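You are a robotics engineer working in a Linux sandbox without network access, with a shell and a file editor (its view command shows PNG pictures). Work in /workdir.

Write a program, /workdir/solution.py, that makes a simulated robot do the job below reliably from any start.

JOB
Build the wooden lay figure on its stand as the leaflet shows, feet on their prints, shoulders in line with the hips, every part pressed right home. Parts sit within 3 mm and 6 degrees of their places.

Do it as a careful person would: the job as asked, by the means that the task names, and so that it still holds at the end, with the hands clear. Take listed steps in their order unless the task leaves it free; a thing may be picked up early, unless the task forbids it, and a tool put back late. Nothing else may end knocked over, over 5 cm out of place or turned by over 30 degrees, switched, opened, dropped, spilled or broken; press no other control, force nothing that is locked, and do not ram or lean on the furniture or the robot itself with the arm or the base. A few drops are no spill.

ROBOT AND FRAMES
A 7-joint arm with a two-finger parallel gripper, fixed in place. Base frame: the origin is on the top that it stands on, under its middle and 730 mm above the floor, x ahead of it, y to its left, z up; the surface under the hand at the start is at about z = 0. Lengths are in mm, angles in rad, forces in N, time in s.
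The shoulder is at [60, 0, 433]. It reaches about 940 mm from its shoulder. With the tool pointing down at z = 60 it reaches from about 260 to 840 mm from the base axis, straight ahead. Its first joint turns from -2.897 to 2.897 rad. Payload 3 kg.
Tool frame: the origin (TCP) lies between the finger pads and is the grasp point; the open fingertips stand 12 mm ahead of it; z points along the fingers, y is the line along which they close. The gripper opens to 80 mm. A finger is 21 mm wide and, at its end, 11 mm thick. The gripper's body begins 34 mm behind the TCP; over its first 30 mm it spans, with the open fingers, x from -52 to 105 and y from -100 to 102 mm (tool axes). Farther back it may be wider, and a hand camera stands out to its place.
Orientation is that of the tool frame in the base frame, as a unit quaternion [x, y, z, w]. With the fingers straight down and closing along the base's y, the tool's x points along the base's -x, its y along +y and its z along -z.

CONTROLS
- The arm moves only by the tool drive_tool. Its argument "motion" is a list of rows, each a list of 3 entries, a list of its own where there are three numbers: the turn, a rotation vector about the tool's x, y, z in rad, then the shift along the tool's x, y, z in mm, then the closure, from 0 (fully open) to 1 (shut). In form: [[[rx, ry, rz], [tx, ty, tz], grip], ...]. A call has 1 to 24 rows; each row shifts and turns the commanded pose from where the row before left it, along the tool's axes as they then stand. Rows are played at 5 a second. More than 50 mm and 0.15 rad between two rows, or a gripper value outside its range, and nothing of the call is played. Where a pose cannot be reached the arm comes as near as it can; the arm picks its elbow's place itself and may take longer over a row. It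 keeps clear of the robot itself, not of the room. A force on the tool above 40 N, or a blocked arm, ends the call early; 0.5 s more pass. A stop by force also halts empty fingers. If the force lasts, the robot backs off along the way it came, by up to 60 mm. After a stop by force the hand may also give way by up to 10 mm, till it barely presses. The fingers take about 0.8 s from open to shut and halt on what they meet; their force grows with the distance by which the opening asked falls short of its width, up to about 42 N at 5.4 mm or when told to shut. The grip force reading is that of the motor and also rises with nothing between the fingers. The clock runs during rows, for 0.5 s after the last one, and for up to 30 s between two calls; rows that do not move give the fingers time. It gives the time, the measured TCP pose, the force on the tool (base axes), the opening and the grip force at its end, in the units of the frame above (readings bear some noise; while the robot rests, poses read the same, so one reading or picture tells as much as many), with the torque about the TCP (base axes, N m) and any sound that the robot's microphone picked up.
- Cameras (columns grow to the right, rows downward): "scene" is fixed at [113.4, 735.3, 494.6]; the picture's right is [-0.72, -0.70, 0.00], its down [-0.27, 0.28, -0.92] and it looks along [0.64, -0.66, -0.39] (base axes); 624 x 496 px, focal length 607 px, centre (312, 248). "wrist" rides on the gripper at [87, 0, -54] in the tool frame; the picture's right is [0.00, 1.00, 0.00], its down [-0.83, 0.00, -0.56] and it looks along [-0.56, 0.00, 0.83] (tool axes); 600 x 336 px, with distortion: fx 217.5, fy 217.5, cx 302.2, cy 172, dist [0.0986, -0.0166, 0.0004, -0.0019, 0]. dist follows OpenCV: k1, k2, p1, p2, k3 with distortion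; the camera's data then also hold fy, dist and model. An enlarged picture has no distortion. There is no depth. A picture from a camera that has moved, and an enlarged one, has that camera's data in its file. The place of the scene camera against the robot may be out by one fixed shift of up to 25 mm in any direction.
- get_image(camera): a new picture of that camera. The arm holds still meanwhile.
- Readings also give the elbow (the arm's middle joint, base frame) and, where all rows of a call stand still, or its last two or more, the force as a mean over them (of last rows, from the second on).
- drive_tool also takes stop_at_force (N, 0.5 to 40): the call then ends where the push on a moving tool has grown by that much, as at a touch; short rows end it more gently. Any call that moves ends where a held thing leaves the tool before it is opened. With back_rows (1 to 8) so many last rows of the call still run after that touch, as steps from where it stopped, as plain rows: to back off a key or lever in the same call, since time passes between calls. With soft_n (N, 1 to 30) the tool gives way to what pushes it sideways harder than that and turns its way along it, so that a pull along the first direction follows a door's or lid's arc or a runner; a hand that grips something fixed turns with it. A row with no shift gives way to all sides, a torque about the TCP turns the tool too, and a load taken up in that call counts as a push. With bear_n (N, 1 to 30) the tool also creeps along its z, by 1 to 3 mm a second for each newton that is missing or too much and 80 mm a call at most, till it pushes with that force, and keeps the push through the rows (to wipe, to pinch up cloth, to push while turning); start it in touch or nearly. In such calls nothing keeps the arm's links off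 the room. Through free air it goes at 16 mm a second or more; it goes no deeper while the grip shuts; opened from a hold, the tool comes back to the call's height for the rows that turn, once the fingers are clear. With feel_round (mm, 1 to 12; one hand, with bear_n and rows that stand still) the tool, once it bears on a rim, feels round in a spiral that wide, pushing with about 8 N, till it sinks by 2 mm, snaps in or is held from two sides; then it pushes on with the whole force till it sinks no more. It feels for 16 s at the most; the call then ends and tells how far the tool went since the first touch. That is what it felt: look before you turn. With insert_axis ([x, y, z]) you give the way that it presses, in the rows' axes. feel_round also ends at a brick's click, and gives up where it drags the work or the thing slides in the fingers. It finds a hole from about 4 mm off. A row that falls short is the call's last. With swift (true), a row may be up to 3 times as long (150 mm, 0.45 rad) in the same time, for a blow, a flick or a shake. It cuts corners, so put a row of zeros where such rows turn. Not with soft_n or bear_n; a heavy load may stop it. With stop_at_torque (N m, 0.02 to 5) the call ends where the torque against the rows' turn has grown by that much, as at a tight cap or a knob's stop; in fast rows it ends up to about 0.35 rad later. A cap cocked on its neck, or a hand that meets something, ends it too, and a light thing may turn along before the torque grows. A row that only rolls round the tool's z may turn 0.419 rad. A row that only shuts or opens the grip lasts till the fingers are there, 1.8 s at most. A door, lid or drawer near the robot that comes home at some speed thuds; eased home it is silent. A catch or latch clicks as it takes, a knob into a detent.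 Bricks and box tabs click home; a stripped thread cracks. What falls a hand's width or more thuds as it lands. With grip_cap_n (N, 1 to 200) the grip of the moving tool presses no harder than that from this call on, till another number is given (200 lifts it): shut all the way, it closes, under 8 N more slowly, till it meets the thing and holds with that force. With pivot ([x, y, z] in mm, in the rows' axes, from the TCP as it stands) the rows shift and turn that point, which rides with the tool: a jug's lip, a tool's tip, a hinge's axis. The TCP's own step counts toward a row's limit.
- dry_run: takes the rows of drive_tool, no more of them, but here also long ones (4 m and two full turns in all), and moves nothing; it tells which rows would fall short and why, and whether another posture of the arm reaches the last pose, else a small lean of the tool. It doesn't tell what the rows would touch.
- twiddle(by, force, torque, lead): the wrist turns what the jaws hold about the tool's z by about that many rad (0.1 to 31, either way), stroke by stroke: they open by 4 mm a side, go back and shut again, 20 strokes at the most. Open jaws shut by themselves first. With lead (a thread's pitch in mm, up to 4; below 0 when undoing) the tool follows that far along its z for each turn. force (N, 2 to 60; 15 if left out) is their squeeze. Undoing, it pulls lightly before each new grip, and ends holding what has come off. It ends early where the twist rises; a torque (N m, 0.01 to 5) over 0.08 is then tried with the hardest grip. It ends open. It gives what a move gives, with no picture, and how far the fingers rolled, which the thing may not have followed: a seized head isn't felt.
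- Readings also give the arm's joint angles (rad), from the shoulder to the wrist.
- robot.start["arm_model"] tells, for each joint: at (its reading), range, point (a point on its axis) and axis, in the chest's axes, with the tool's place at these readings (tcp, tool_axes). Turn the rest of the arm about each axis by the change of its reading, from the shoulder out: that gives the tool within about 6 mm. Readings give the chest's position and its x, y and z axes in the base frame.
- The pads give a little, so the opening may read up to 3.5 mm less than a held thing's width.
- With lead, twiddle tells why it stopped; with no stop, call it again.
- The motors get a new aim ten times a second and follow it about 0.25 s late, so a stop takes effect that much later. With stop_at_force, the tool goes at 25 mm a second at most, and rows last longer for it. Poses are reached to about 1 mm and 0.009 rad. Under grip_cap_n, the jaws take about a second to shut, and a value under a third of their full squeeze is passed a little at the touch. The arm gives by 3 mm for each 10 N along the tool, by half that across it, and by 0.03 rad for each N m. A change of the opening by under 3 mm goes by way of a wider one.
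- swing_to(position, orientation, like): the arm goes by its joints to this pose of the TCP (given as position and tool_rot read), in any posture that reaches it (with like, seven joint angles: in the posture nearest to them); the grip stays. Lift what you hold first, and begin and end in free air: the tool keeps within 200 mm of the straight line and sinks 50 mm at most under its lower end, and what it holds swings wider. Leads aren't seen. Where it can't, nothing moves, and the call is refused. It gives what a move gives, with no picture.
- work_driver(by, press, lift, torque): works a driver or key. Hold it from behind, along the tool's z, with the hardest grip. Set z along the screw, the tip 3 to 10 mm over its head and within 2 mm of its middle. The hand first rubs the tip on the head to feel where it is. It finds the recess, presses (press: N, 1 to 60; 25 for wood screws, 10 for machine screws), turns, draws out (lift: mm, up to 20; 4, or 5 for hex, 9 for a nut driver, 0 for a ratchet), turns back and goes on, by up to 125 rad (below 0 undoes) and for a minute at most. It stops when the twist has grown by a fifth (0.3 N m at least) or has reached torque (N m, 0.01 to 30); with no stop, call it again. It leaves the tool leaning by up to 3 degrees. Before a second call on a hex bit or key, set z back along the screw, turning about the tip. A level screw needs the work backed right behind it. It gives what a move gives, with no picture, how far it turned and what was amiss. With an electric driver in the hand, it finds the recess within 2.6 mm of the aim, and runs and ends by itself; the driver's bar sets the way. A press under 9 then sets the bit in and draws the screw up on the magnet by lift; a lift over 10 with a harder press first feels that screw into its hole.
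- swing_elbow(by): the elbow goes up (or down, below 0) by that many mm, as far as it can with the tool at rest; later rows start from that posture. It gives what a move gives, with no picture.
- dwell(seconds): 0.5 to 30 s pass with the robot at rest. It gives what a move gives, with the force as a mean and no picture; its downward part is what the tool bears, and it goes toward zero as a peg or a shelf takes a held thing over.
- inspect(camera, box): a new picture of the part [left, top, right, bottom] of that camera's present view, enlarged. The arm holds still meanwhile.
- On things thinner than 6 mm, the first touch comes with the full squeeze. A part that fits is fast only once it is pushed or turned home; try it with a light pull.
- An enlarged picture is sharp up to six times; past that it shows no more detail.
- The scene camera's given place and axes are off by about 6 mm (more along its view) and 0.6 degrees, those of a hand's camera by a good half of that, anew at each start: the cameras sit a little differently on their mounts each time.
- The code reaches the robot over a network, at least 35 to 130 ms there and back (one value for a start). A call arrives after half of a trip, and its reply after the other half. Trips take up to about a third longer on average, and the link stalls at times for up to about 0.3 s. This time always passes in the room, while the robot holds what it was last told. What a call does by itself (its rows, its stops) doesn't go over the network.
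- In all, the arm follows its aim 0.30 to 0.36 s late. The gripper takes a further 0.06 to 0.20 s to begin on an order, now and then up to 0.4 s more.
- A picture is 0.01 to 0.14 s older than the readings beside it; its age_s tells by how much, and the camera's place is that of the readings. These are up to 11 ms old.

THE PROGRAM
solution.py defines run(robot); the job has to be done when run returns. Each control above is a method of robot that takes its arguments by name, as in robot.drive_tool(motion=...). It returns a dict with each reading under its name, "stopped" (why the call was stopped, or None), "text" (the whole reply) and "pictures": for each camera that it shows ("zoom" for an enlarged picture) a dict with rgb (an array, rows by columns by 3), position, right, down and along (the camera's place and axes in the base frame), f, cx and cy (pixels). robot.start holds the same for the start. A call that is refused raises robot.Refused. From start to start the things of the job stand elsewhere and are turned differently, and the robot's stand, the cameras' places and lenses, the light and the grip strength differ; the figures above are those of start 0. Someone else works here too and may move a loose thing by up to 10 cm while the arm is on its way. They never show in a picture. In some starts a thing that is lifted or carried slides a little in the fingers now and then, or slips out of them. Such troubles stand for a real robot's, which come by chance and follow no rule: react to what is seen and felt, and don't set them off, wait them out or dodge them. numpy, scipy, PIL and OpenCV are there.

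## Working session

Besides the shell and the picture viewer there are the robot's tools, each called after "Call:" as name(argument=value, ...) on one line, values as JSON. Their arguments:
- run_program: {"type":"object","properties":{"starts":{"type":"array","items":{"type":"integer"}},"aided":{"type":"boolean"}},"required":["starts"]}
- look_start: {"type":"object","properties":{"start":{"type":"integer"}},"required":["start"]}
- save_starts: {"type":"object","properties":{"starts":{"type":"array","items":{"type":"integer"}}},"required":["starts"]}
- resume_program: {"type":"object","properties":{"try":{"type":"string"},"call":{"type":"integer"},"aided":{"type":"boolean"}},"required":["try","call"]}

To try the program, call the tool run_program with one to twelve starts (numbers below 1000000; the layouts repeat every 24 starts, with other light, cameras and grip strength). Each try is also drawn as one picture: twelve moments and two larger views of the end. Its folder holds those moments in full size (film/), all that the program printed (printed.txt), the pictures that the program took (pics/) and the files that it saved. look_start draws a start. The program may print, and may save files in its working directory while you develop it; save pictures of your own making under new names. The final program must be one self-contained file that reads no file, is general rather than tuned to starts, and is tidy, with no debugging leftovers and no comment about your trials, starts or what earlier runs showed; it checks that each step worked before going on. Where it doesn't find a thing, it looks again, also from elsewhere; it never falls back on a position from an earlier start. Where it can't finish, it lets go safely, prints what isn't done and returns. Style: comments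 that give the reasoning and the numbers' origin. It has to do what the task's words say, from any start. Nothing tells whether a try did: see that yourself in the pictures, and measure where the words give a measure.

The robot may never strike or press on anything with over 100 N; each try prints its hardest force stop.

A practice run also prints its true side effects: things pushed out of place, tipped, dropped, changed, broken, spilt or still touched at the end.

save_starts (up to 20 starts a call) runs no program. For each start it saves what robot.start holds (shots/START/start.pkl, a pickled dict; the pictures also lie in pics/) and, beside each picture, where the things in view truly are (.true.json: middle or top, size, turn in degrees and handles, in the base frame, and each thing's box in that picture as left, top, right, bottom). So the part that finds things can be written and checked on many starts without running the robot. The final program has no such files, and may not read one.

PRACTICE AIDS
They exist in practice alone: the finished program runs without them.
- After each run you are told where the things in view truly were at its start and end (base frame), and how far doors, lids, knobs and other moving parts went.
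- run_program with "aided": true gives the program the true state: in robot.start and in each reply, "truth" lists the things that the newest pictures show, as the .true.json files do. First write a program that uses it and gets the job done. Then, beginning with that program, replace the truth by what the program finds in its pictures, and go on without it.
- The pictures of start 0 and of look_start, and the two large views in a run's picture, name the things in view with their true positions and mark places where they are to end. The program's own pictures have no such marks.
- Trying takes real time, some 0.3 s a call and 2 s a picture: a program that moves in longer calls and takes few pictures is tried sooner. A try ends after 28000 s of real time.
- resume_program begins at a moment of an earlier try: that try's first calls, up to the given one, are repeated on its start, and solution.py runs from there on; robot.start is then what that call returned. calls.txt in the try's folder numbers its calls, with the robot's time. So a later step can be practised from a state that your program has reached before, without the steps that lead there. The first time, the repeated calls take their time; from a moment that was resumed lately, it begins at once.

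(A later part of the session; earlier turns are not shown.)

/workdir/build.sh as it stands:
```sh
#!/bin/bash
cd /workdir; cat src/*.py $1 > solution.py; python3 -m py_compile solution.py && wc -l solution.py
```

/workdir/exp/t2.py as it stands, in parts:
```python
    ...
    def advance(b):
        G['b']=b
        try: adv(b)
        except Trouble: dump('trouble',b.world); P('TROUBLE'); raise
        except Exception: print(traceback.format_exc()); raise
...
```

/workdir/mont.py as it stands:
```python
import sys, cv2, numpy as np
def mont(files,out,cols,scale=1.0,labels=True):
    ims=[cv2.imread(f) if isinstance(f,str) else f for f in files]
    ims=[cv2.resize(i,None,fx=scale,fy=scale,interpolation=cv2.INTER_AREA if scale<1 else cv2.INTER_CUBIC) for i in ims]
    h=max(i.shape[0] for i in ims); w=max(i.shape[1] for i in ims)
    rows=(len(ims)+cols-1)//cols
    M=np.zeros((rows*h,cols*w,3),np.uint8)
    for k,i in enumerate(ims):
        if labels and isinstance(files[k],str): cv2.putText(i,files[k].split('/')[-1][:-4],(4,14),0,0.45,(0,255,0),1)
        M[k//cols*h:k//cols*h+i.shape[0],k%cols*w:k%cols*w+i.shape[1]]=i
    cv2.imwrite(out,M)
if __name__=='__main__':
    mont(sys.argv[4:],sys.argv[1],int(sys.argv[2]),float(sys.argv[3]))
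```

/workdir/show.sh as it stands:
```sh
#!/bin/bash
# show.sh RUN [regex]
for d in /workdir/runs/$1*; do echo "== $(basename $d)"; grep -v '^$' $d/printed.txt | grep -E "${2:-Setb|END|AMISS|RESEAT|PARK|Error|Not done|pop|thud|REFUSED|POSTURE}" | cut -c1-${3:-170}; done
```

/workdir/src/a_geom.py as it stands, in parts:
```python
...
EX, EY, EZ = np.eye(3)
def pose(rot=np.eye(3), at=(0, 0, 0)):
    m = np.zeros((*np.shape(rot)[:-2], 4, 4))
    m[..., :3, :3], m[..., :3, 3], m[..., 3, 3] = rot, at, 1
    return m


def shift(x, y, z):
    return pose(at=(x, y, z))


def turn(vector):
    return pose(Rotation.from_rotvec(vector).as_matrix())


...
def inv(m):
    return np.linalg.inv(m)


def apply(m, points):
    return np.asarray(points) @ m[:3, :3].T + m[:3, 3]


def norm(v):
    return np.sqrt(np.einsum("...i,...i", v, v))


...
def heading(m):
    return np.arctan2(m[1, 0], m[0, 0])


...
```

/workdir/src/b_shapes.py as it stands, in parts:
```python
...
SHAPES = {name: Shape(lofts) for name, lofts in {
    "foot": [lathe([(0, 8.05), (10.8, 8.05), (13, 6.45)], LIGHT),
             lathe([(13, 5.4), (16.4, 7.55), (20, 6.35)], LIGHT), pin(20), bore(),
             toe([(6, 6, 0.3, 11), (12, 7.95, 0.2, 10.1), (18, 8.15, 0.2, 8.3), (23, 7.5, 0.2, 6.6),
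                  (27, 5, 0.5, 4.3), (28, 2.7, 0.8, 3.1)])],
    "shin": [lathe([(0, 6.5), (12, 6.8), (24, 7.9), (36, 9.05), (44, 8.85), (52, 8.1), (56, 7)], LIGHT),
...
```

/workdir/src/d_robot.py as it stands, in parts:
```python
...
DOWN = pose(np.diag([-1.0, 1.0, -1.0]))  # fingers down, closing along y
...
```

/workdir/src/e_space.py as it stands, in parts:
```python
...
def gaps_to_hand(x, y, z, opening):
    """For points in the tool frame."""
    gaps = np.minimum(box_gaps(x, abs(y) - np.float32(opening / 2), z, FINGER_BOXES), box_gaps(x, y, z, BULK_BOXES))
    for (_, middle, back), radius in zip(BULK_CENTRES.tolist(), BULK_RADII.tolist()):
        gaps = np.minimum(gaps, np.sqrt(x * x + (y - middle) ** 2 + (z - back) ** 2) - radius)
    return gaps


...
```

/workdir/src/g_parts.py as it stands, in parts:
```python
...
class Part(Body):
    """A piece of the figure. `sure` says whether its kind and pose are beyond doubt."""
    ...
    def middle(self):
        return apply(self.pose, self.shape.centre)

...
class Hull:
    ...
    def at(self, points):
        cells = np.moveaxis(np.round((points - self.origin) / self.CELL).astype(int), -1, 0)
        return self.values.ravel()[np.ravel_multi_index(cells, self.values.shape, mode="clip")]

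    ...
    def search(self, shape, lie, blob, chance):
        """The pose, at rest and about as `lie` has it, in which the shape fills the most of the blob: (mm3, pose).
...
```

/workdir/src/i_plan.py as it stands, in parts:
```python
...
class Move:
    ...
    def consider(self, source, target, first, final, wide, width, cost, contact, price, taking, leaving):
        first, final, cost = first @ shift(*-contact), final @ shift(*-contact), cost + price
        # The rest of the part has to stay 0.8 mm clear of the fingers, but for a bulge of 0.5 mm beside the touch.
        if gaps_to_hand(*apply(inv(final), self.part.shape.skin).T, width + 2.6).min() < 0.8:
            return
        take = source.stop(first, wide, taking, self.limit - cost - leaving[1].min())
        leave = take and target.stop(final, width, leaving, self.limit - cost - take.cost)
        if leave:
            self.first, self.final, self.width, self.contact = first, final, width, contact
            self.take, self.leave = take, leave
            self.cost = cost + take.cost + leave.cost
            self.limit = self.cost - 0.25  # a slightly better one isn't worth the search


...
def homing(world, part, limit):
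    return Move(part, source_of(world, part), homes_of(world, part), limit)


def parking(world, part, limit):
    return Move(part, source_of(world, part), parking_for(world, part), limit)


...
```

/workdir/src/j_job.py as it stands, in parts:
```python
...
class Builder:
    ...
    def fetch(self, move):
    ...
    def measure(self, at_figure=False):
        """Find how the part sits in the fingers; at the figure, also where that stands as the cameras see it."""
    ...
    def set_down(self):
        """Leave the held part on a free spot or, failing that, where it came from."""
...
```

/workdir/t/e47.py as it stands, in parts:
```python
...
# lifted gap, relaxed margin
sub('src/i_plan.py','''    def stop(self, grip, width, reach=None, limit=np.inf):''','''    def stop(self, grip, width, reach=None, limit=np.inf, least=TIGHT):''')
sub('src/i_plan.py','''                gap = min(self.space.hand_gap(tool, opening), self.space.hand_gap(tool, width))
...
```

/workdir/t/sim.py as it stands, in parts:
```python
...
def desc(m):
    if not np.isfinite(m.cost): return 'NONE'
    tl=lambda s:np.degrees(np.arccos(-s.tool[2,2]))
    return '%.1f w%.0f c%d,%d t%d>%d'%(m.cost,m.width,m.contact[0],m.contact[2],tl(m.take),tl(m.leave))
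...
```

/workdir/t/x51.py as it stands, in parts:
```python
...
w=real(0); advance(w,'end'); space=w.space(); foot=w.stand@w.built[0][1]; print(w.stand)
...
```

```bash
cd /workdir && ./show.sh 042_start105 "." 200 | sed -n '6,50p' | grep -v "judge base.*AMISS"; ./show.sh 042_start110 "." 180 | sed -n '6,30p'
```

```text
#58 t98 FETCH foot [596. 334.  24.] cost 0.7 w15 c-3,5 t1>0 skew 0 to [466. 200.  28.]
#63 t124   refit 0.71 [-0.5  0.7 -0.1]
#67 t134   lifted w 14.9
#69 t134   measure 0.75 slide [-0.4  0.2  0.4] [0.4 0.5 1.6] w 14.9 
#69 t134   mount cost 0.2 tilt 1
#75 t142   measure 0.75 slide [-0.8  0.1  0.7] [0.2 0.6 0.9] w 14.9 
#78 t146   measure 0.75 slide [-0.5  0.1  0.4] [ 0.3 -0.1  0.2] w 14.9 fig 0.67/156 stand [-0.3  0.9 -0.4] y0.4
#82 t153     . drive_tool stopped in row 14: the force on the tool changed b F [1.0, -0.3, -0.8] w 14.9 []
#86 t158   press False 0.3:1,-0,-1 0.1:-2,-2,3 0.1:-3,1,8 -0.0:-3,0,13
#88 t158   measure 0.68 slide [-0.4  0.2  0.4] [0.5 0.1 2. ] w 14.5 
#105 t182   HOME foot 1 open 1
#105 t182   TRUE foot[-14.2   8.6  15.1] y-2.3 t0.0
#105 t182 RESEAT foot
#109 t191   refit 0.66 [-0.2  0.3 -0.1]
#113 t197     . drive_tool  F [-1.9, 0.0, 0.6] w 15.1 ['heard: snap']
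#117 t202   press False -0.1:-2,0,3 -0.1:-2,-1,8 -0.2:-4,-1,13
#118 t204     . drive_tool  F [-0.7, -0.4, -0.4] w 30.7 ['heard: pop']
#134 t230   HOME foot 1 open 1
#134 t230   TRUE foot[-14.2   8.6  15.1] y-3.3 t0.0
#134 t230 RESEAT foot
#138 t239   refit 0.66 [-0.3  0.2 -0.2]
#140 t243     . drive_tool  F [0.5, -1.1, -0.1] w 15.1 ['heard: snap']
#141 t244     . drive_tool stopped in row 3: the force on the tool changed by F [0.7, 0.0, -0.7] w 15.1 ['heard: pop']
#145 t250   press False 0.6:1,0,-1 0.4:-0,-1,5 0.4:-3,-2,10 0.3:-2,0,12
#162 t273   HOME foot 1 open 1
#162 t273   TRUE foot[-13.2   8.6  15.1] y-6.3 t0.0
#162 t273 FETCH foot [741. 298.  24.] cost 1.1 w15 c3,7 t0>0 skew 0 to [495. 201.  28.]
#166 t283   refit 0.77 [-0.4  0.4 -0. ]
#171 t294   lifted w 13.6
#173 t294   measure 0.65 slide [-0.4  0.1  0.3] [ 0.9  0.1 -0. ] w 13.6 
#173 t294   mount cost 0.1 tilt 1
#177 t299   measure 0.75 slide [-0.   0.2  0.1] [ 0.6 -0.5 -0.1] w 13.6 
#180 t303   measure 0.71 slide [-0.5  0.1  0.4] [ 0.3  0.  -0.4] w 13.6 fig 0.59/163 stand [ 0.1  0.3 -0.4] y0.1
#186 t311     . drive_tool stopped in row 8: the force on the tool changed by F [-1.9, 0.6, -1.1] w 13.6 []
#190 t316     . drive_tool  F [-1.5, -0.6, 0.7] w 13.6 ['heard: snap']
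#192 t319   press True 8.0:-2,1,-1 6.3:-1,1,0 4.2:-1,0,1 1.9:-1,-0,0 0.2:-2,-1,1 0.2:-3,-1,8
#89 t150 FETCH foot [481. 241.  20.] cost 1.1 w15 c-3,5 t20>0 skew 0 to [566.  50.  29.]
#95 t186   refit 0.63 [ 0.1 -0.  -0.1]
#101 t198   lifted w 14.9
#103 t198   measure 0.72 slide [0.5 0.  0.2] [ 0.2 -0.3  0.9] w 14.9 
#103 t198   mount cost 0.1 tilt 0
#111 t211   measure 0.74 slide [-0.1  0.   0.5] [0.4 1.3 4.1] w 14.9 
#114 t215   measure 0.72 slide [ 0.1 -0.   0.2] [0.6 0.8 4.6] w 14.9 fig 0.64/171 stand [-0.2 -0.1 -0.7] y0.2
#116 t220     . drive_tool  F [0.7, -0.5, 3.2] w 14.9 ['heard: snap']
#118 t223   press True 1.5:0,-2,0 0.0:1,-0,3 0.0:-3,-2,8
#119 t225     . drive_tool  F [0.0, -0.5, 0.6] w 30.9 ['heard: pop']
#122 t229   judge base 0.61 foot 0.73/163 [-0.1  0.1  0.2] 0.3 
#122 t229   HOME foot 1 open 1
#122 t229   TRUE foot[-15.2   9.9  15.1] y-0.1 t0.0
#122 t229 FETCH foot [702. -29.  24.] cost 0.7 w15 c0,7 t12>12 skew 0 to [595.  50.  28.]
#126 t236   refit 0.70 [-0.3 -0.4 -0.1]
#132 t248   lifted w 13.7
#134 t248   measure 0.70 slide [-0.6 -0.1  0.7] [-0.2  0.1  0.1] w 13.7 
#134 t248   mount cost 0.3 tilt 12
#138 t251   measure 0.73 slide [-0.9 -0.1  0.9] [-0.2  0.1  0.3] w 13.7 
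#141 t255   measure 0.68 slide [-0.9 -0.   0.9] [-0.5 -1.  -0.8] w 13.7 fig 0.64/159 stand [-0.6  0.2 -0.7] y0.0
#144 t261     . drive_tool stopped in row 14: the force on the tool changed b F [0.4, -1.2, 0.4] w 13.7 ['heard: snap']
#148 t266   press True 0.2:0,-1,0 0.2:-1,0,5 0.2:-1,-1,4 0.2:-2,0,7
#152 t271   judge base 0.62 foot 0.71/171 [ 0.3 -0.3  0.2] 1.0 
#152 t271   HOME foot 2 open 1
#152 t271   TRUE foot[14.2  9.6 15.1] y-1.0 t0.0 | foot[-14.8   9.6  15.1] y0.0 t0.0
```

```bash
cd /workdir && ./show.sh 042_start110 "." 200 | sed -n '/HOME chest/,$p' | head -42; python3 - <<'E'
import re,glob,collections,numpy as np
S=collections.defaultdict(list)
for f in sorted(glob.glob('runs/0[34]*/printed.txt')):
    cur=None
    for l in open(f):
        m=re.search(r'FETCH (\w+) \[(.*?)\] cost (\S+) w(\d+) c(-?\d+),(\d+) t(\d+)>(\d+) skew (\d+)',l)
        if m: cur=dict(c=(m[4],m[5],m[6]),t=int(m[8]),pop=0,snap=0) if m[1]=='foot' else None
        if not cur: continue
        if 'lifted w' in l: cur['w']=float(l.split()[-1])
        if 'heard' in l: cur['pop']+=l.count('pop'); cur['snap']+=l.count('snap')
        m=re.search(r'judge base \S+ foot \S+ \[.*?\] (\S+)',l)
        if m:
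            S[(cur['c'][0],cur['c'][2],cur.get('w',0)>14.3)].append('%s%s'%(m[1],'P' if cur['pop'] else '' if cur['snap'] else 'N')); cur=None
for k in sorted(S): print(k,' '.join(S[k]))
E
```

```text
#399 t676   HOME chest 9 open 0
#399 t676   TRUE chest[  0.3   0.1 212.5] y-178.5 t0.0
#399 t676 FETCH arm [352. -34.  73.] cost 1.3 w18 c-6,2 t21>23 skew 0 to [562.  50. 257.]
#407 t694   refit 0.61 [ 0.3 -1.1 -0. ]
#411 t704   lifted w 16.3
#413 t704   measure 0.75 slide [ 0.7  0.2 -0.2] [ 1.2 -0.2 -3.2] w 16.3 
#413 t704   mount cost 0.1 tilt 24
#417 t708   measure 0.71 slide [ 0.6 -0.2 -0.1] [ 0.7 -0.1 -3. ] w 16.3 
#420 t711   measure 0.70 slide [ 0.4 -0.3  0.1] [ 0.8 -0.1 -2.8] w 16.3 fig 0.75/105 stand [-1.   0.1 -0.1] y-0.5
#423 t718   press False 0.0:-1,0,2
#425 t718   measure 0.68 slide [ 0.7 -0.4 -0.5] [ 0.6 -1.  -2.1] w 16.3 
#429 t722   judge base 0.73 arm 0.65/101 [ 0.1 -0.   0.2] 2.0 
#429 t722   HOME arm 10 open 0
#429 t722   TRUE arm[-37.4  -0.6 184.6] y0.5 t2.0
#429 t722 FETCH arm [428. -35.  73.] cost 1.3 w18 c-3,2 t1>0 skew 0 to [597.  50. 257.]
#434 t733   refit 0.67 [ 0.4 -0.6  0.2]
#439 t741     . drive_tool stopped in row 8: the force on the tool changed by F [1.9, -0.9, 3.6] w 0.2 []
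#440 t742     . drive_tool stopped in row 3: the force on the tool changed by F [0.6, 0.4, 2.7] w 0.2 []
#442 t746 TROUBLE
Setback: the arm is caught.
#477 t793   judge base 0.72 foot 0.59/172 [1.4 0.5 0.7] 1.5 | foot 0.58/228 [1.6 0.3 0.7] 2.4 | shin 0.79/285 [0.6 0.3 0.5] 0.2 | shin 0.76/199 [0.3 0.3 0.3] 0.7 | thigh 0.60/287 [0.7 0.  0.1] 0.4 | t
#541 t911   judge base 0.73 foot 0.59/157 [1.3 0.5 0.6] 0.5 | foot 0.60/220 [1.7 0.5 0.8] 2.4 | shin 0.73/251 [1.  0.5 0.3] 0.8 | shin 0.71/167 [0.6 0.3 0.3] 0.8 | thigh 0.54/256 [ 0.6  0.1 -0.2] 0.4 
#551 t937 survey 52s 2 of 3 strays 1 head[649 -89] neck[364 209]
#551 t937 TROUBLE
Setback: no arm is to be seen.
#589 t995   judge base 0.73 foot 0.54/175 [-0.9 -0.1 -0.4] 0.7 | foot 0.54/178 [-1.5 -0.6 -0.6] 0.5 | shin 0.70/317 [-0.4 -0.1  0.1] 0.5 | shin 0.69/270 [-0.1  0.1  0.2] 0.2 | thigh 0.60/282 [ 0.4 -0.
#664 t1133   judge base 0.71 foot 0.57/214 [0.2 0.5 0.2] 0.8 | foot 0.57/236 [-0.   0.3  0.2] 3.2 | shin 0.76/329 [0.  0.2 0.3] 0.5 | shin 0.75/288 [-0.3  0.3  0.4] 0.3 | thigh 0.64/300 [ 0.6  0.3 -0.
#674 t1156 survey 47s 2 of 3 strays 1 head[649 -89] neck[364 208]
#674 t1156 TROUBLE
Setback: no arm is to be seen.
#709 t1203   judge base 0.70 foot 0.58/183 [0.8 0.4 0.4] 0.5 | foot 0.58/238 [0.6 0.2 0.4] 0.8 | shin 0.75/335 [0.8 0.4 0.5] 0.2 | shin 0.76/237 [0.6 0.3 0.5] 0.6 | thigh 0.61/303 [ 0.8 -0.  -0.1] 0.6
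#760 t1291   judge base 0.71 foot 0.56/181 [0.8 0.5 0.4] 0.4 | foot 0.57/212 [0.4 0.1 0.3] 1.3 | shin 0.77/327 [0.2 0.1 0.4] 0.2 | shin 0.72/253 [-0.2  0.2  0.2] 0.2 | thigh 0.63/289 [ 0.7 -0.  -0.2] 
#780 t1328 survey 42s 2 of 3 strays 2 head[649 -89] neck[364 208]
#780 t1328 TROUBLE
Setback: no arm is to be seen.
#817 t1388   judge base 0.69 foot 0.58/184 [0.6 0.4 0.4] 0.4 | foot 0.60/239 [0.6 0.2 0.5] 0.9 | shin 0.72/335 [0.1 0.2 0.4] 0.5 | shin 0.75/231 [-0.4  0.1  0.3] 0.5 | thigh 0.59/306 [ 0.8  0.  -0.1] 
#865 t1463   judge base 0.69 foot 0.57/171 [0.9 0.3 0.4] 0.8 | foot 0.59/231 [0.7 0.1 0.5] 0.8 | shin 0.73/335 [0.4 0.2 0.4] 0.4 | shin 0.72/250 [0.2 0.1 0.4] 0.3 | thigh 0.61/292 [ 0.8  0.2 -0.2] 0.2
#874 t1486 survey 38s 2 of 3 strays 1 head[649 -89] neck[365 208]
#874 t1486 TROUBLE
Setback: no arm is to be seen.
#911 t1544   judge base 0.69 foot 0.53/183 [-0.6  0.5 -0.2] 1.8 | foot 0.57/197 [-1.6 -0.6 -0.7] 0.7 | shin 0.78/334 [-0.3  0.   0.2] 0.5 | shin 0.76/254 [-0.8  0.4  0.2] 0.6 | thigh 0.62/303 [ 0.6  0
#960 t1629   judge base 0.73 foot 0.61/188 [0.6 0.5 0.4] 0.7 | foot 0.60/232 [1.2 0.2 0.6] 0.7 | shin 0.75/280 [ 0.2 -0.   0.5] 0.6 | shin 0.77/227 [-0.3  0.2  0.4] 0.3 | thigh 0.58/269 [ 0.9 -0.2 -0.
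('15', '10', False) 0.4N
('15', '2', True) 0.2P 0.3
('15', '5', False) 0.6
('15', '5', True) 0.3 1.0 0.7 1.2 0.7P 0.8 0.7 0.3 0.7N 0.4 0.7 0.4 0.9 3.7 0.9 1.1 0.4 1.3 0.8 0.4 2.7N 0.3P 0.3
('15', '7', False) 0.6 0.3N 0.5 0.3 0.5 0.2 0.3 0.4 0.5 0.5 0.6 0.3 1.0 0.2 0.4 0.5 0.3 0.2 0.5 1.1 0.7 0.8 0.7 0.5N 0.6N 0.8 0.3 1.0 0.0 0.5 0.4 0.5 0.9 0.9 0.6 0.8 0.5 0.2 1.0 0.1 0.9 0.6 0.1 1.0 0.9 0.4 0.3N
('15', '7', True) 1.1
('15', '8', False) 0.5N 1.1 0.5 0.6 0.4 0.6N 0.6N 0.5 0.8 0.6 1.0 0.7
('5', '11', False) 0.7 1.7
('5', '8', False) 0.3
```

```bash
cd /workdir && ./show.sh 042_start104 "Setb|FETCH|survey|PARK|HOME|stopped|cpu|measure|refit|lifted" 180 | sed -n '/HOME arm 11/,$p' | head -28; ./show.sh 042_start108 "Setb|FETCH|survey|PARK|HOME|stopped|cpu|measure|refit|lifted" 180 | head -34
```

```text
#527 t913   HOME arm 11 open 0
#527 t913 FETCH neck [196. 106.   6.] cost 5.0 w13 c0,10 t13>15 skew 0 to [416. 262.  16.]
#537 t936   refit 0.66 [-2.1 -0.5 -0.2]
#543 t950   lifted w 13.6
#545 t950   measure 0.78 slide [ 0.2 -0.4 -1.5] [-0.1 -0.2  1.6] w 13.6 
#545 t950   PARK
#557 t983     . drive_tool stopped in row 7: the force on the tool changed by F [-0.1, 0.3, 0.8] w 13.6 []
#597 t1054 survey 9s 2 of 2 strays 0 head[426 121] neck_[417 274]
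#597 t1054 FETCH neck [417. 274.  16.] cost 3.3 w13 c0,11 t37>56 skew 0 to [531. 150. 257.]
#601 t1071   refit 0.78 [-0.9  0.3 -0.3]
Setback: the fingers closed to 0.0 mm on the neck of 13.4 mm.
#644 t1137 survey 9s 2 of 2 strays 0 head[427 120] neck_[457 115]
#644 t1137 FETCH head [427. 120.  26.] cost 1.9 w25 c-3,5 t12>12 skew 0 to [414. 275.   9.]
Setback: there is no clear way for the arm.
#681 t1194 survey 8s 2 of 2 strays 0 head[426 120] neck_[456 116]
#681 t1194 FETCH head [426. 120.  27.] cost 2.8 w25 c0,10 t56>56 skew 0 to [415. 275.   9.]
#685 t1212   refit 0.86 [-0.4 -0.5 -0.5]
#690 t1225   lifted w 23.2
#692 t1225   measure 0.89 slide [-0.4 -0.1  0.4] [ 0.2 -1.5  0.4] w 23.2 
#692 t1225   PARK
#696 t1235     . drive_tool stopped in row 6: the force on the tool changed by F [-0.1, -0.2, 0.3] w 23.2 []
Setback: the neck can't be gripped.
#731 t1319 survey 10s 2 of 2 strays 0 neck_[457 116] head[416 276]
Setback: the neck can't be gripped.
#770 t1408 survey 11s 2 of 2 strays 0 neck_[456 116] head[416 275]
Setback: the neck can't be gripped.
#811 t1504 survey 10s 2 of 2 strays 0 neck_[457 116] head[416 276]
Setback: the neck can't be gripped.
== 042_start108
#53 t99 survey 29s 13 of 13 strays 0 chest[125 270] pelvis[ 98 386] thigh[386 675] thigh[422 527] head[537 675] shin[280 571] shin[544 499] foot[265 692] foot[208 624] neck[317 375
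#55 t99 FETCH foot [208. 624.  16.] cost 0.9 w15 c0,8 t0>0 skew 0 to [350. 491.  29.]
#60 t121   refit 0.71 [ 0.1 -0.1 -0.2]
#67 t135   lifted w 13.0
#69 t135   measure 0.73 slide [-0.8 -0.6  1.1] [ 2.1  0.7 -0.4] w 13.0 
Setback: a swing was stopped (the held thing left the tool; the commanded pose is now the measured one).
#91 t169 survey 8s 13 of 13 strays 0 chest[124 270] pelvis[ 98 386] thigh[385 675] thigh[421 527] head[537 675] shin[280 571] shin[544 499] foot[266 692] neck[317 375] waist_[167 5
#91 t169 FETCH foot [303. 469.  37.] cost 4.5 w15 c6,8 t11>15 skew 0 to [188. 470.  17.]
#96 t191   refit 0.72 [ 0.2 -0.5 -0.6]
#101 t202   lifted w 13.1
#103 t202   measure 0.78 slide [ 0.2 -0.6  1.6] [ 0.6  0.7 -0.1] w 13.1 
#103 t202   PARK
#110 t220     . drive_tool stopped in row 5: the force on the tool changed by F [0.0, 0.2, -0.2] w 13.1 []
#132 t256 survey 8s 13 of 13 strays 0 chest[125 270] pelvis[ 98 386] thigh[386 675] thigh[421 527] head[537 675] shin[280 571] shin[545 499] foot[266 691] neck[317 375] waist_[167 
#132 t256 FETCH foot [172. 467.  17.] cost 3.8 w15 c-6,7 t1>0 skew 0 to [176. 434.  17.]
#138 t280   refit 0.73 [-0.6 -0.7 -0.2]
#144 t292   lifted w 12.9
#146 t292   measure 0.72 slide [-0.7 -0.5  0.4] [ 2.1 -4.1 -0.5] w 12.9 
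#146 t292   PARK
#150 t301     . drive_tool stopped in row 6: the force on the tool changed by F [0.2, -0.2, 0.2] w 12.9 []
#172 t340 survey 7s 13 of 13 strays 0 chest[125 270] pelvis[ 98 386] thigh[386 675] thigh[421 528] head[537 675] shin[281 571] shin[544 499] foot[266 691] neck[317 375] waist_[168 
#172 t340 FETCH foot [170. 466.  16.] cost 3.9 w15 c-6,7 t1>0 skew 0 to [177. 435.  17.]
#176 t360   refit 0.74 [-0.5 -0.3  0. ]
#183 t374   lifted w 12.9
#185 t374   measure 0.75 slide [-0.3 -0.6  1.3] [ 1.2 -1.2 -0.6] w 12.9 
#185 t374   PARK
#190 t386     . drive_tool stopped in row 7: the force on the tool changed by F [0.1, 0.3, 0.4] w 12.9 []
#212 t420 survey 8s 13 of 13 strays 0 chest[124 270] pelvis[ 98 386] thigh[385 675] thigh[421 528] head[537 675] shin[280 572] shin[544 499] foot[265 692] neck[317 375] waist_[167 
#212 t420 FETCH foot [171. 468.  17.] cost 3.9 w15 c-6,7 t1>0 skew 0 to [177. 435.  17.]
#216 t441   refit 0.73 [ 0.3 -0.4 -0.1]
#223 t455   lifted w 13.2
#225 t455   measure 0.71 slide [-0.6 -0.6  0.8] [ 4.4 -7.  -3.5] w 13.2 
#225 t455   PARK
```

```bash
cd /workdir && ./show.sh 040_start20 "Setb|FETCH|survey|PARK|HOME|stopped|measure|lifted" 150 | sed -n '1,/HOME foot 2/p' | cut -c1-150; grep -h "FETCH" runs/0[34]*/printed.txt | grep -E "c-?[0-9],11" | cut -c1-100; cat > t/y9.py <<'E'
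from t.ev import *
from t.sim import desc
import dev
w,V=at('042_start108',132,'fetch'); p=[p for p in w.loose if p.kind=='foot' and p.pose[2,2]<.5][0]
print(inv(w.bench)@p.pose)
for sl,h in ((25,0),(25,4),(25,8),(20,12),(15,20),(30,0),(35,0),(0,45)):
    dev.restings=lambda kind:[(turn(np.radians(sl)*a),h,0) for a in (EY,-EY,-EX)]
    m=parking(w,p,13); print(sl,h,desc(m))
print(desc(homing(w,p,13)))
E
./py t/y9.py
```

```text
== 040_start20
#49 t93 survey 32s 13 of 13 strays 0 chest[685  91] pelvis[610 270] thigh[795 321] thigh[779 112] shin[588 339] head[479 104] shin[802 218] foot[755 2
#51 t93 FETCH foot [755. 281.  23.] cost 1.3 w15 c0,8 t13>12 skew 0 to [594. 150.  29.]
#61 t153   lifted w 12.5
#63 t153   measure 0.73 slide [-0.1 -0.1  0.8] [-0.5 -0.4  0.6] w 12.5 
#72 t171   measure 0.75 slide [ 0.3 -0.1  0.3] [-0.5 -0.4  0.5] w 12.5 
#75 t175   measure 0.73 slide [-0.3 -0.1  0.7] [-0.2 -0.8  0.4] w 12.5 fig 0.57/153 stand [-0.8  0.5 -0.3] y0.1
#89 t196   HOME foot 1 open 0
#89 t196 FETCH shin [802. 218.  42.] cost 0.1 w18 c0,2 t12>12 skew 0 to [420. 275.   9.]
#102 t251   lifted w 16.5
#104 t251   measure 0.80 slide [-1.  -0.1 -0.1] [0.3 0.3 0.1] w 16.5 
#104 t251   PARK
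#112 t271     . drive_tool stopped in row 6: the force on the tool changed by F [-0.3, -0.9, -0.2] w 16.5 []
#114 t277 FETCH foot [870. 249.  24.] cost 4.0 w15 c-3,10 t45>45 skew 0 to [565. 150.  28.]
#126 t314     . drive_tool stopped in row 8: the held thing left the tool; th F [-0.6, -0.3, -0.3] w 0.0 []
Setback: a move was stopped (stopped in row 8: the held thing left the tool; the commanded pose is now the measured one).
#154 t357 survey 11s 12 of 12 strays 0 chest[685  91] pelvis[610 269] thigh[796 321] thigh[779 112] shin[588 339] head[479 105] waist[344 133] neck[28
#154 t357 FETCH foot [875. 247.  23.] cost 5.7 w15 c-3,8 t36>35 skew 14 to [565. 149.  28.]
#163 t406   lifted w 12.4
#165 t406   measure 0.70 slide [-0.  -0.2  1.3] [3.3 8.1 7.6] w 12.4 
#168 t414     . drive_tool stopped in row 7: the held thing left the tool; th F [-0.5, 0.0, 0.1] w 0.1 []
Setback: a carry was stopped (stopped in row 7: the held thing left the tool; the commanded pose is now the measured one).
#195 t452 survey 10s 12 of 12 strays 0 chest[685  91] pelvis[610 269] thigh[795 321] thigh[779 112] shin[589 339] head[480 104] waist[343 132] neck[28
#195 t452 FETCH foot [458. 311.  16.] cost 4.2 w15 c6,8 t7>15 skew 0 to [438. 196.  16.]
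#208 t488   lifted w 12.8
#210 t488   measure 0.75 slide [-0.5 -0.2  1.5] [1.4 0.7 0.3] w 12.8 
#210 t488   PARK
#215 t501     . drive_tool stopped in row 5: the force on the tool changed by F [0.0, -0.1, -0.1] w 12.8 []
#252 t557 survey 16s 12 of 12 strays 0 chest[685  91] pelvis[610 269] thigh[795 322] thigh[779 112] shin[588 338] head[479 105] waist[343 132] shin[42
#252 t557 FETCH foot [421. 197.  16.] cost 4.3 w15 c-6,7 t10>15 skew 0 to [360. 270.  16.]
#260 t585   lifted w 12.4
#262 t585   measure 0.71 slide [-2.2 -0.1 -1.6] [-1.1  7.9 -0.8] w 12.4 
#262 t585   PARK
#303 t655 survey 16s 12 of 12 strays 0 chest[685  91] pelvis[610 269] thigh[779 112] shin[589 339] head[480 104] waist[343 132] shin[422 275] neck[281
#303 t655 FETCH foot [422. 196.  16.] cost 4.3 w15 c-6,7 t9>15 skew 0 to [360. 270.  16.]
#312 t683   lifted w 3.6
#314 t683   measure 0.70 slide [-15.1   0.4   3.4] [15.2 33.1 -2.1] w 3.6 
#314 t683   PARK
#320 t701     . drive_tool stopped in row 5: the force on the tool changed by F [0.4, -0.3, 0.3] w 3.6 []
#349 t747 survey 9s 12 of 12 strays 0 chest[685  91] pelvis[610 269] thigh[779 112] shin[589 339] head[479 104] waist[343 132] shin[422 275] neck[281 
#349 t747 FETCH foot [427. 198.  24.] cost 1.2 w15 c0,8 t1>0 skew 0 to [566. 149.  28.]
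#358 t774   lifted w 13.4
#360 t774   measure 0.78 slide [ 0.5 -0.2 -0.6] [-0.5  0.1  0. ] w 13.4 
#367 t786   measure 0.70 slide [-0.4 -0.2  0.1] [-0.6  0.2  0.1] w 13.4 
#370 t790   measure 0.66 slide [-0.9 -0.1  0.5] [-0.4  1.6 -0. ] w 13.4 fig 0.60/135 stand [ 0.9 -0.5 -0. ] y0.0
#376 t800     . drive_tool stopped in row 15: the force on the tool changed b F [1.3, 0.5, -0.3] w 13.4 ['heard: snap']
#382 t808   HOME foot 2 open 0
#162 t417 FETCH foot [655. 588.  23.] cost 5.1 w5 c0,11 t23>24 skew 0 to [471. 329.  28.]
#98 t237 FETCH foot [656. 588.  23.] cost 5.1 w5 c0,11 t23>24 skew 0 to [471. 329.  29.]
#796 t1551 FETCH pelvis [433. 237.  27.] cost 8.0 w52 c0,11 t18>70 skew 28 to [577. 100. 168.]
#202 t371 FETCH neck [223. 199.  21.] cost 2.8 w13 c-3,11 t35>34 skew 0 to [275. 453.   8.]
#462 t753 FETCH neck [266. -27.  23.] cost 6.7 w5 c3,11 t26>23 skew 10 to [365. 225.   9.]
#597 t1054 FETCH neck [417. 274.  16.] cost 3.3 w13 c0,11 t37>56 skew 0 to [531. 150. 257.]
#499 t825 FETCH neck [484. 394.   7.] cost 3.3 w13 c0,11 t36>56 skew 0 to [481. 199. 258.]
#472 t762 FETCH neck [264. -27.  21.] cost 7.4 w5 c0,11 t26>23 skew 10 to [365. 225.   9.]
[[  -0.02   -0.72   -0.69 -111.3 ]
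 [  -0.01    0.69   -0.72  112.25]
 [   1.     -0.01   -0.02  -11.15]
 [   0.      0.      0.      1.  ]]
25 0 6.8 w15 c-6,10 t21>45
25 4 6.8 w15 c-6,10 t21>45
25 8 3.9 w5 c-6,7 t1>64
20 12 6.8 w15 c-6,10 t21>50
15 20 6.9 w15 c-6,10 t21>55
30 0 4.2 w5 c-6,7 t1>59
35 0 2.4 w15 c-6,7 t1>54
0 45 4.9 w15 c-6,11 t1>89
NONE
```

```bash
cd /workdir && ./py - <<'E'
from t.edit import *
sub('src/i_plan.py','''        # The rest of the part has to stay 0.8 mm clear of the fingers, but for a bulge of 0.5 mm beside the touch.
        if gaps_to_hand(*apply(inv(final), self.part.shape.skin).T, width + 2.6).min() < 0.8:''','''        # The rest of the part has to stay 0.8 mm clear of the fingers, but for a slight bulge beside the touch.
        bulge = 0.2 if self.part.kind == "foot" else 0.5  # fingertips that reach a foot's heel twist it
        if gaps_to_hand(*apply(inv(final), self.part.shape.skin).T, width + 2 * (0.8 + bulge)).min() < 0.8:''')
E
cat > exp/slant.py <<'E'


def run(controls):
    import builtins
    b=Builder(controls); w=b.world
    while not b.surveyed: b.advance()
    G=globals(); H=holds
    G['holds']=lambda p:[(shift(0,0,16.4)@turn(a*EZ)@DOWN,15.1,0) for a in (0,np.pi)]
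    feet=sorted([p for p in w.loose if p.kind=='foot'],key=lambda p:norm(p.middle()))
    foot=feet.pop(0)
    for sl,h in ((25,15),(15,28),(0,45),(30,8),(35,0),(35,4),(40,0),(45,0),(30,15),(35,12)):
        G['restings']=lambda kind:[(turn(np.radians(sl)*a),h,0) for a in (EY,-EY)]
        try:
            m=parking(w,foot,13); b.fetch(m); b.measure(); b.set_down()
        except Trouble as e: print('trouble',e); break
        controls.dwell(seconds=1)
        p=w.loose.pop(); T=controls.get_image(camera='scene')['truth']; T=T['things'] if isinstance(T,dict) else T
        t=min((t for t in T if 'foot' in t['name']),key=lambda t:norm(np.array(t['centre'])-p.middle()))
        print(sl,h,'tilt',t.get('tilt'),'moved',np.round(np.array(t['centre'])-p.middle(),1),'yaw',t['yaw'],np.degrees(heading(p.pose)),flush=True)
        foot=Part('foot',shift(*t['centre'])@turn(np.radians(t['yaw']-180)*EZ)@shift(*-SHAPES['foot'].centre)); w.loose.append(foot)
        if t.get('tilt',0)>10:
            if not feet: break
            foot=feet.pop(0)
E
./build.sh exp/slant.py
```

```text
2237 solution.py
```

Call:
run_program(starts=[105], aided=true)

```text
start 105: the program ran to its end; ended at 133 s after 72 calls; force stops 0; side effects: none; picture: runs/043_start105/film.png
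truly, at the start (base frame, mm): wooden pelvis middle [650.0, 396.0, 23.0], turned 16.0 degrees; wooden arm middle [252.0, 115.0, 73.0], turned -180.0 degrees; wooden arm middle [328.0, 115.0, 73.0], turned 0.0 degrees; wooden foot middle [740.0, 298.0, 23.0], turned 166.0 degrees; wooden shin middle [460.0, 347.0, 41.0], turned -12.0 degrees; wooden thigh middle [783.0, 240.0, 45.0], turned -179.0 degrees; wooden foot middle [595.0, 334.0, 23.0], turned 79.0 degrees; wooden shin middle [285.0, 238.0, 41.0], turned 34.0 degrees; wooden thigh middle [523.0, 366.0, 45.0], turned -71.0 degrees; waist ball middle [436.0, 296.0, 22.0], turned -130.0 degrees; wooden chest middle [634.0, 149.0, 35.0], turned 58.0 degrees; neck piece middle [483.0, 395.0, 7.0], turned -1.0 degrees; egg-shaped head middle [761.0, 185.0, 25.0], turned 19.0 degrees; figure stand middle [480.0, 200.0, 23.0], turned 180.0 degrees; lay figure work mat middle [480.0, 210.0, 59.0], turned -180.0 degrees
truly, at the end (base frame, mm): wooden pelvis middle [650.0, 396.0, 23.0], turned 16.0 degrees; wooden arm middle [252.0, 115.0, 73.0], turned -180.0 degrees; wooden arm middle [328.0, 115.0, 73.0], turned 0.0 degrees; wooden foot middle [740.0, 298.0, 23.0], turned 166.0 degrees; wooden shin middle [460.0, 347.0, 41.0], turned -12.0 degrees; wooden thigh middle [783.0, 240.0, 45.0], turned -179.0 degrees; wooden foot middle [322.0, 344.0, 16.0], turned -80.0 degrees; wooden shin middle [285.0, 238.0, 41.0], turned 34.0 degrees; wooden thigh middle [523.0, 366.0, 45.0], turned -71.0 degrees; waist ball middle [436.0, 296.0, 22.0], turned -130.0 degrees; wooden chest middle [634.0, 149.0, 35.0], turned 58.0 degrees; neck piece middle [483.0, 395.0, 7.0], turned -1.0 degrees; egg-shaped head middle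 [761.0, 185.0, 25.0], turned 19.0 degrees; figure stand middle [480.0, 200.0, 23.0], turned 180.0 degrees; lay figure work mat middle [480.0, 210.0, 59.0], turned -180.0 degrees; lay figure leaflet middle [429.0, -109.0, 133.0], turned -170.0 degrees
trouble a carry was stopped (stopped in row 12: the held thing left the tool; the commanded pose is now the measured one)
```

```bash
cd /workdir && ls && wc -l src/*.py && cat build.sh && cat exp/t2.py
```

```text
__pycache__
build.sh
dev.py
exp
ml.py
mont.py
mount10.npy
mount9.npy
pics
py
runs
shots
show.sh
solution.py
src
src_032
src_040
src_bak1
start0
t
t_arm.py
t_bias.py
t_cal.py
t_cal2.py
t_prof.py
t_rect.py
t_shape.py
v
   226 src/a_geom.py
   160 src/b_shapes.py
   185 src/c_fit.py
   228 src/d_robot.py
   176 src/e_space.py
    81 src/f_find.py
   214 src/g_parts.py
   350 src/h_world.py
   234 src/i_plan.py
   360 src/j_job.py
  2214 total
#!/bin/bash
cd /workdir; cat src/*.py $1 > solution.py; python3 -m py_compile solution.py && wc -l solution.py


# ---- dev tail
import pickle, time, traceback, builtins
np.set_printoptions(suppress=True, precision=2, linewidth=170)
def fmt(m): return str(np.round(m[:3,3],2))+str(np.round(Rotation.from_matrix(m[:3,:3]).as_euler('ZYX',degrees=True),1))
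def dumpv(vs): return [dict(name=v.name,pic=dict(jpg=cv2.imencode('.jpg',v.rgb,[1,95])[1],f=v.f,cx=v.middle[0]+.5,cy=v.middle[1]+.5),eye=v.eye,tool=v.tool,opening=v.opening) for v in vs]
_run=run
MOST_SETBACKS=10
def run(controls):
    G={'calls':0,'truth':{},'clock':0}; D={'ev':[],'start':{k:v for k,v in controls.start.items()}}
    def state(w): return dict(bench=w.bench,stand=w.stand,leaflet=w.leaflet,table=w.table,built=list(w.built),loose=[(p.kind,p.pose,p.sure) for p in w.loose or []],strays=w.strays,held=w.held and (w.held.kind,w.held.pose),tool=w.robot.tool,q=w.robot.q,opening=w.robot.opening,mount=w.robot.mount,scene_eye=w.robot.scene_eye,shunned=list(w.shunned))
    def P(*a): print('#%d t%.0f'%(G['calls'],G['clock']),*a)
    class Spy:
        def __getattr__(s,n):
            f=getattr(controls,n)
            if n in('start','Refused'): return f
            def g(**k):
                G['calls']+=1
                try: r=f(**k)
                except controls.Refused as e: P('  REFUSED',np.array(k.get('like',0)),np.array(k.get('position',0))); raise
                G['clock']=r.get('clock',G['clock'])
                if n=='swing_to' and abs(np.array(r['joint angles'])-k['like'])[[1,3,4,5,6]].max()>.25: P('  POSTURE',np.array(k['like']),np.array(r['joint angles'])-k['like'])
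                if n=='inspect' and r.get('truth'): G['truth']=r['truth']; D['ev'].append(('truth',G['calls'],r['truth']))
                extra=[l for l in r['text'].splitlines() if l.startswith('heard') or 'short' in l]
                if n=='inspect':
                    if extra: P('    . inspect',extra)
                else:
                    if r['stopped'] or extra or norm(np.array(r['force']))>3 and not G.get('pressing'): P('    .',n,(r['stopped'] or '')[:50],'F',r['force'],'w',r['grip_width'],extra)
                return r
            return g
    def wrap(cls,name,after=None,before=None):
        f=getattr(cls,name)
        def g(self,*a,**k):
            if before: before(self,*a,**k)
            t=time.process_time(); r=f(self,*a,**k)
            if after: after(self,r,time.process_time()-t,*a,**k)
            return r
        setattr(cls,name,g)
    def tl(m): return np.degrees(np.arccos(np.clip(-m[2,2],-1,1)))
    views=[]
    wrap(Robot,'look',lambda s,r,t,*a,**k:views.append(r))
    def dump(tag,w): D['ev'].append((tag,G['calls'],state(w),dumpv(views))); views.clear()
    wrap(World,'calibrate_wrist',lambda w,r,t:(P('bench',fmt(w.bench)),dump('cal',w)))
    wrap(World,'find_leaflet',lambda w,r,t:(P('leaflet',w.leaflet is not None),dump('leaflet',w)))
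    wrap(World,'survey',lambda w,r,t:(P('survey %.0fs'%t,len(w.loose),'of',len(w.wanted()),'strays',len(w.strays),' '.join('%s%s%s%s'%(p.kind,'' if p.sure else '?','' if p.pose[2,2]>.95 else '_',np.round(p.middle()[:2]).astype(int)) for p in w.loose)),dump('survey',w)))
    wrap(World,'align_scene',lambda w,r,t:(P('scene',w.scene_aligned,np.round(w.robot.scene_eye[:3,3]-controls.start['pictures']['scene']['position'],1)),dump('scene',w)))
    wrap(World,'refit',lambda w,r,t,p:(P('  refit %.2f'%r.support,np.round(r.middle()-p.middle(),1)),dump('refit',w)))
    def bf(b,m):
        P('FETCH',m.part.kind,np.round(m.part.middle()),'cost %.1f w%.0f c%d,%d t%d>%d skew %.0f to'%(m.cost,m.width,m.contact[0],m.contact[2],tl(m.take.tool),tl(m.leave.tool),np.degrees(norm(rotvec(inv(m.first)@m.final)))),np.round(m.leave.place[:3,3])); dump('fetch',b.world)
    wrap(Builder,'fetch',lambda b,r,t,m:P('  lifted w',b.robot.opening),bf)
    _fit=fit
    def spyfit(bodies,*a,**k): G['fit']=bodies; return _fit(bodies,*a,**k)
    globals()['fit']=spyfit
    def am(b,r,t,at_figure=False):
        h=b.world.held; d=h.pose@b.move.final
        P('  measure %.2f'%h.support,'slide',np.round(apply(d,b.move.contact)-b.move.contact,1),np.round(np.degrees(rotvec(d)),1),'w',b.robot.opening,('fig %.2f/%d stand %s y%.1f'%(G['fit'][-1].support,G['fit'][-1].seen,np.round((inv(b.world.bench)@b.world.stand)[:3,3],1),np.degrees(heading(inv(b.world.bench)@b.world.stand)))) if at_figure else ''); dump('measure',b.world)
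    wrap(Builder,'measure',am)
    def tru(b):
        w=b.world; o=[]
        for t in (G['truth']['things'] if isinstance(G['truth'],dict) and 'things' in G['truth'] else G['truth']):
            c=apply(inv(w.stand),t['centre'])
            if norm(c[:2])<50 and c[2]>0 and w.built[-1][0] in t['name']: o.append('%s%s y%.1f t%.1f'%(t['name'].split()[-1],np.round(c,1),(t['yaw']-np.degrees(heading(w.stand)))%360-180,t.get('tilt',0)))
        P('  TRUE',' | '.join(o))
    wrap(Builder,'mount',None,lambda b,s:P('  mount cost %.1f tilt %.0f'%(s.cost,tl(s.tool))))
    wrap(Builder,'leave_on',lambda b,r,t,h,s:(P('  HOME',b.world.built[-1][0],len(b.world.built),'open',b.open_joints()),G['truth'] and tru(b)))
    def aj(w,r,t,V,first):
        base,*parts=G['fit']; o=[]
        for p in parts:
            h=min((h for k,hs in STEPS for h in hs if k==p.kind),key=lambda h:norm((base.pose@h-p.pose)[:3,3])); d=unstep(inv(base.pose@h)@p.pose)
            o.append('%s %.2f/%d %s %.1f'%(p.kind,p.support,p.seen,np.round(d[:3],1),np.degrees(norm(d[3:]))))
        P('  judge base %.2f'%base.support,' | '.join(o),'AMISS '+w.amiss[0].kind if w.amiss else ''); dump('judge',w)
    wrap(World,'judge',aj)
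    wrap(Builder,'reseat',None,lambda b,p,h:P('RESEAT',p.kind))
    wrap(Builder,'height_over',lambda b,a,t,s:G.get('pressing') and G.setdefault('tr',[]).append('%.1f:%.0f,%.0f,%.0f'%(a,*b.robot.force)))
    wrap(Builder,'press',lambda b,r,t,*a:P('  press',r,' '.join(G.pop('tr'))))
    def bg(r,q): G['gq']=q
    wrap(Builder,'press',lambda *a:G.update(pressing=0),lambda *a:G.update(pressing=1))
    wrap(Builder,'latch_feet',lambda b,r,t:P('  toes done open',b.open_joints()),lambda b:P('TOES open',b.open_joints()))
    wrap(Builder,'set_down',None,lambda b:P('  PARK'))
    wrap(Builder,'choose',lambda b,r,t:t>15 and P('choose cpu %.0f'%t))
    wrap(Builder,'clear_ahead',lambda b,r,t:t>1 and P('ahead cpu %.0f'%t,r and r.part.kind))
    adv=Builder.advance
    def advance(b):
        G['b']=b
        try: adv(b)
        except Trouble: dump('trouble',b.world); P('TROUBLE'); raise
        except Exception: print(traceback.format_exc()); raise
    Builder.advance=advance
    try: _run(Spy())
    except Exception: print(traceback.format_exc())
    finally:
        dump('end',G['b'].world); P('END built',len(G['b'].world.built),'setbacks',G['b'].setbacks,'open',G['b'].open_joints(),'cpu %.0f'%time.process_time()); pickle.dump(D,open('log.pkl','wb')); print("\n"*2500)
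```

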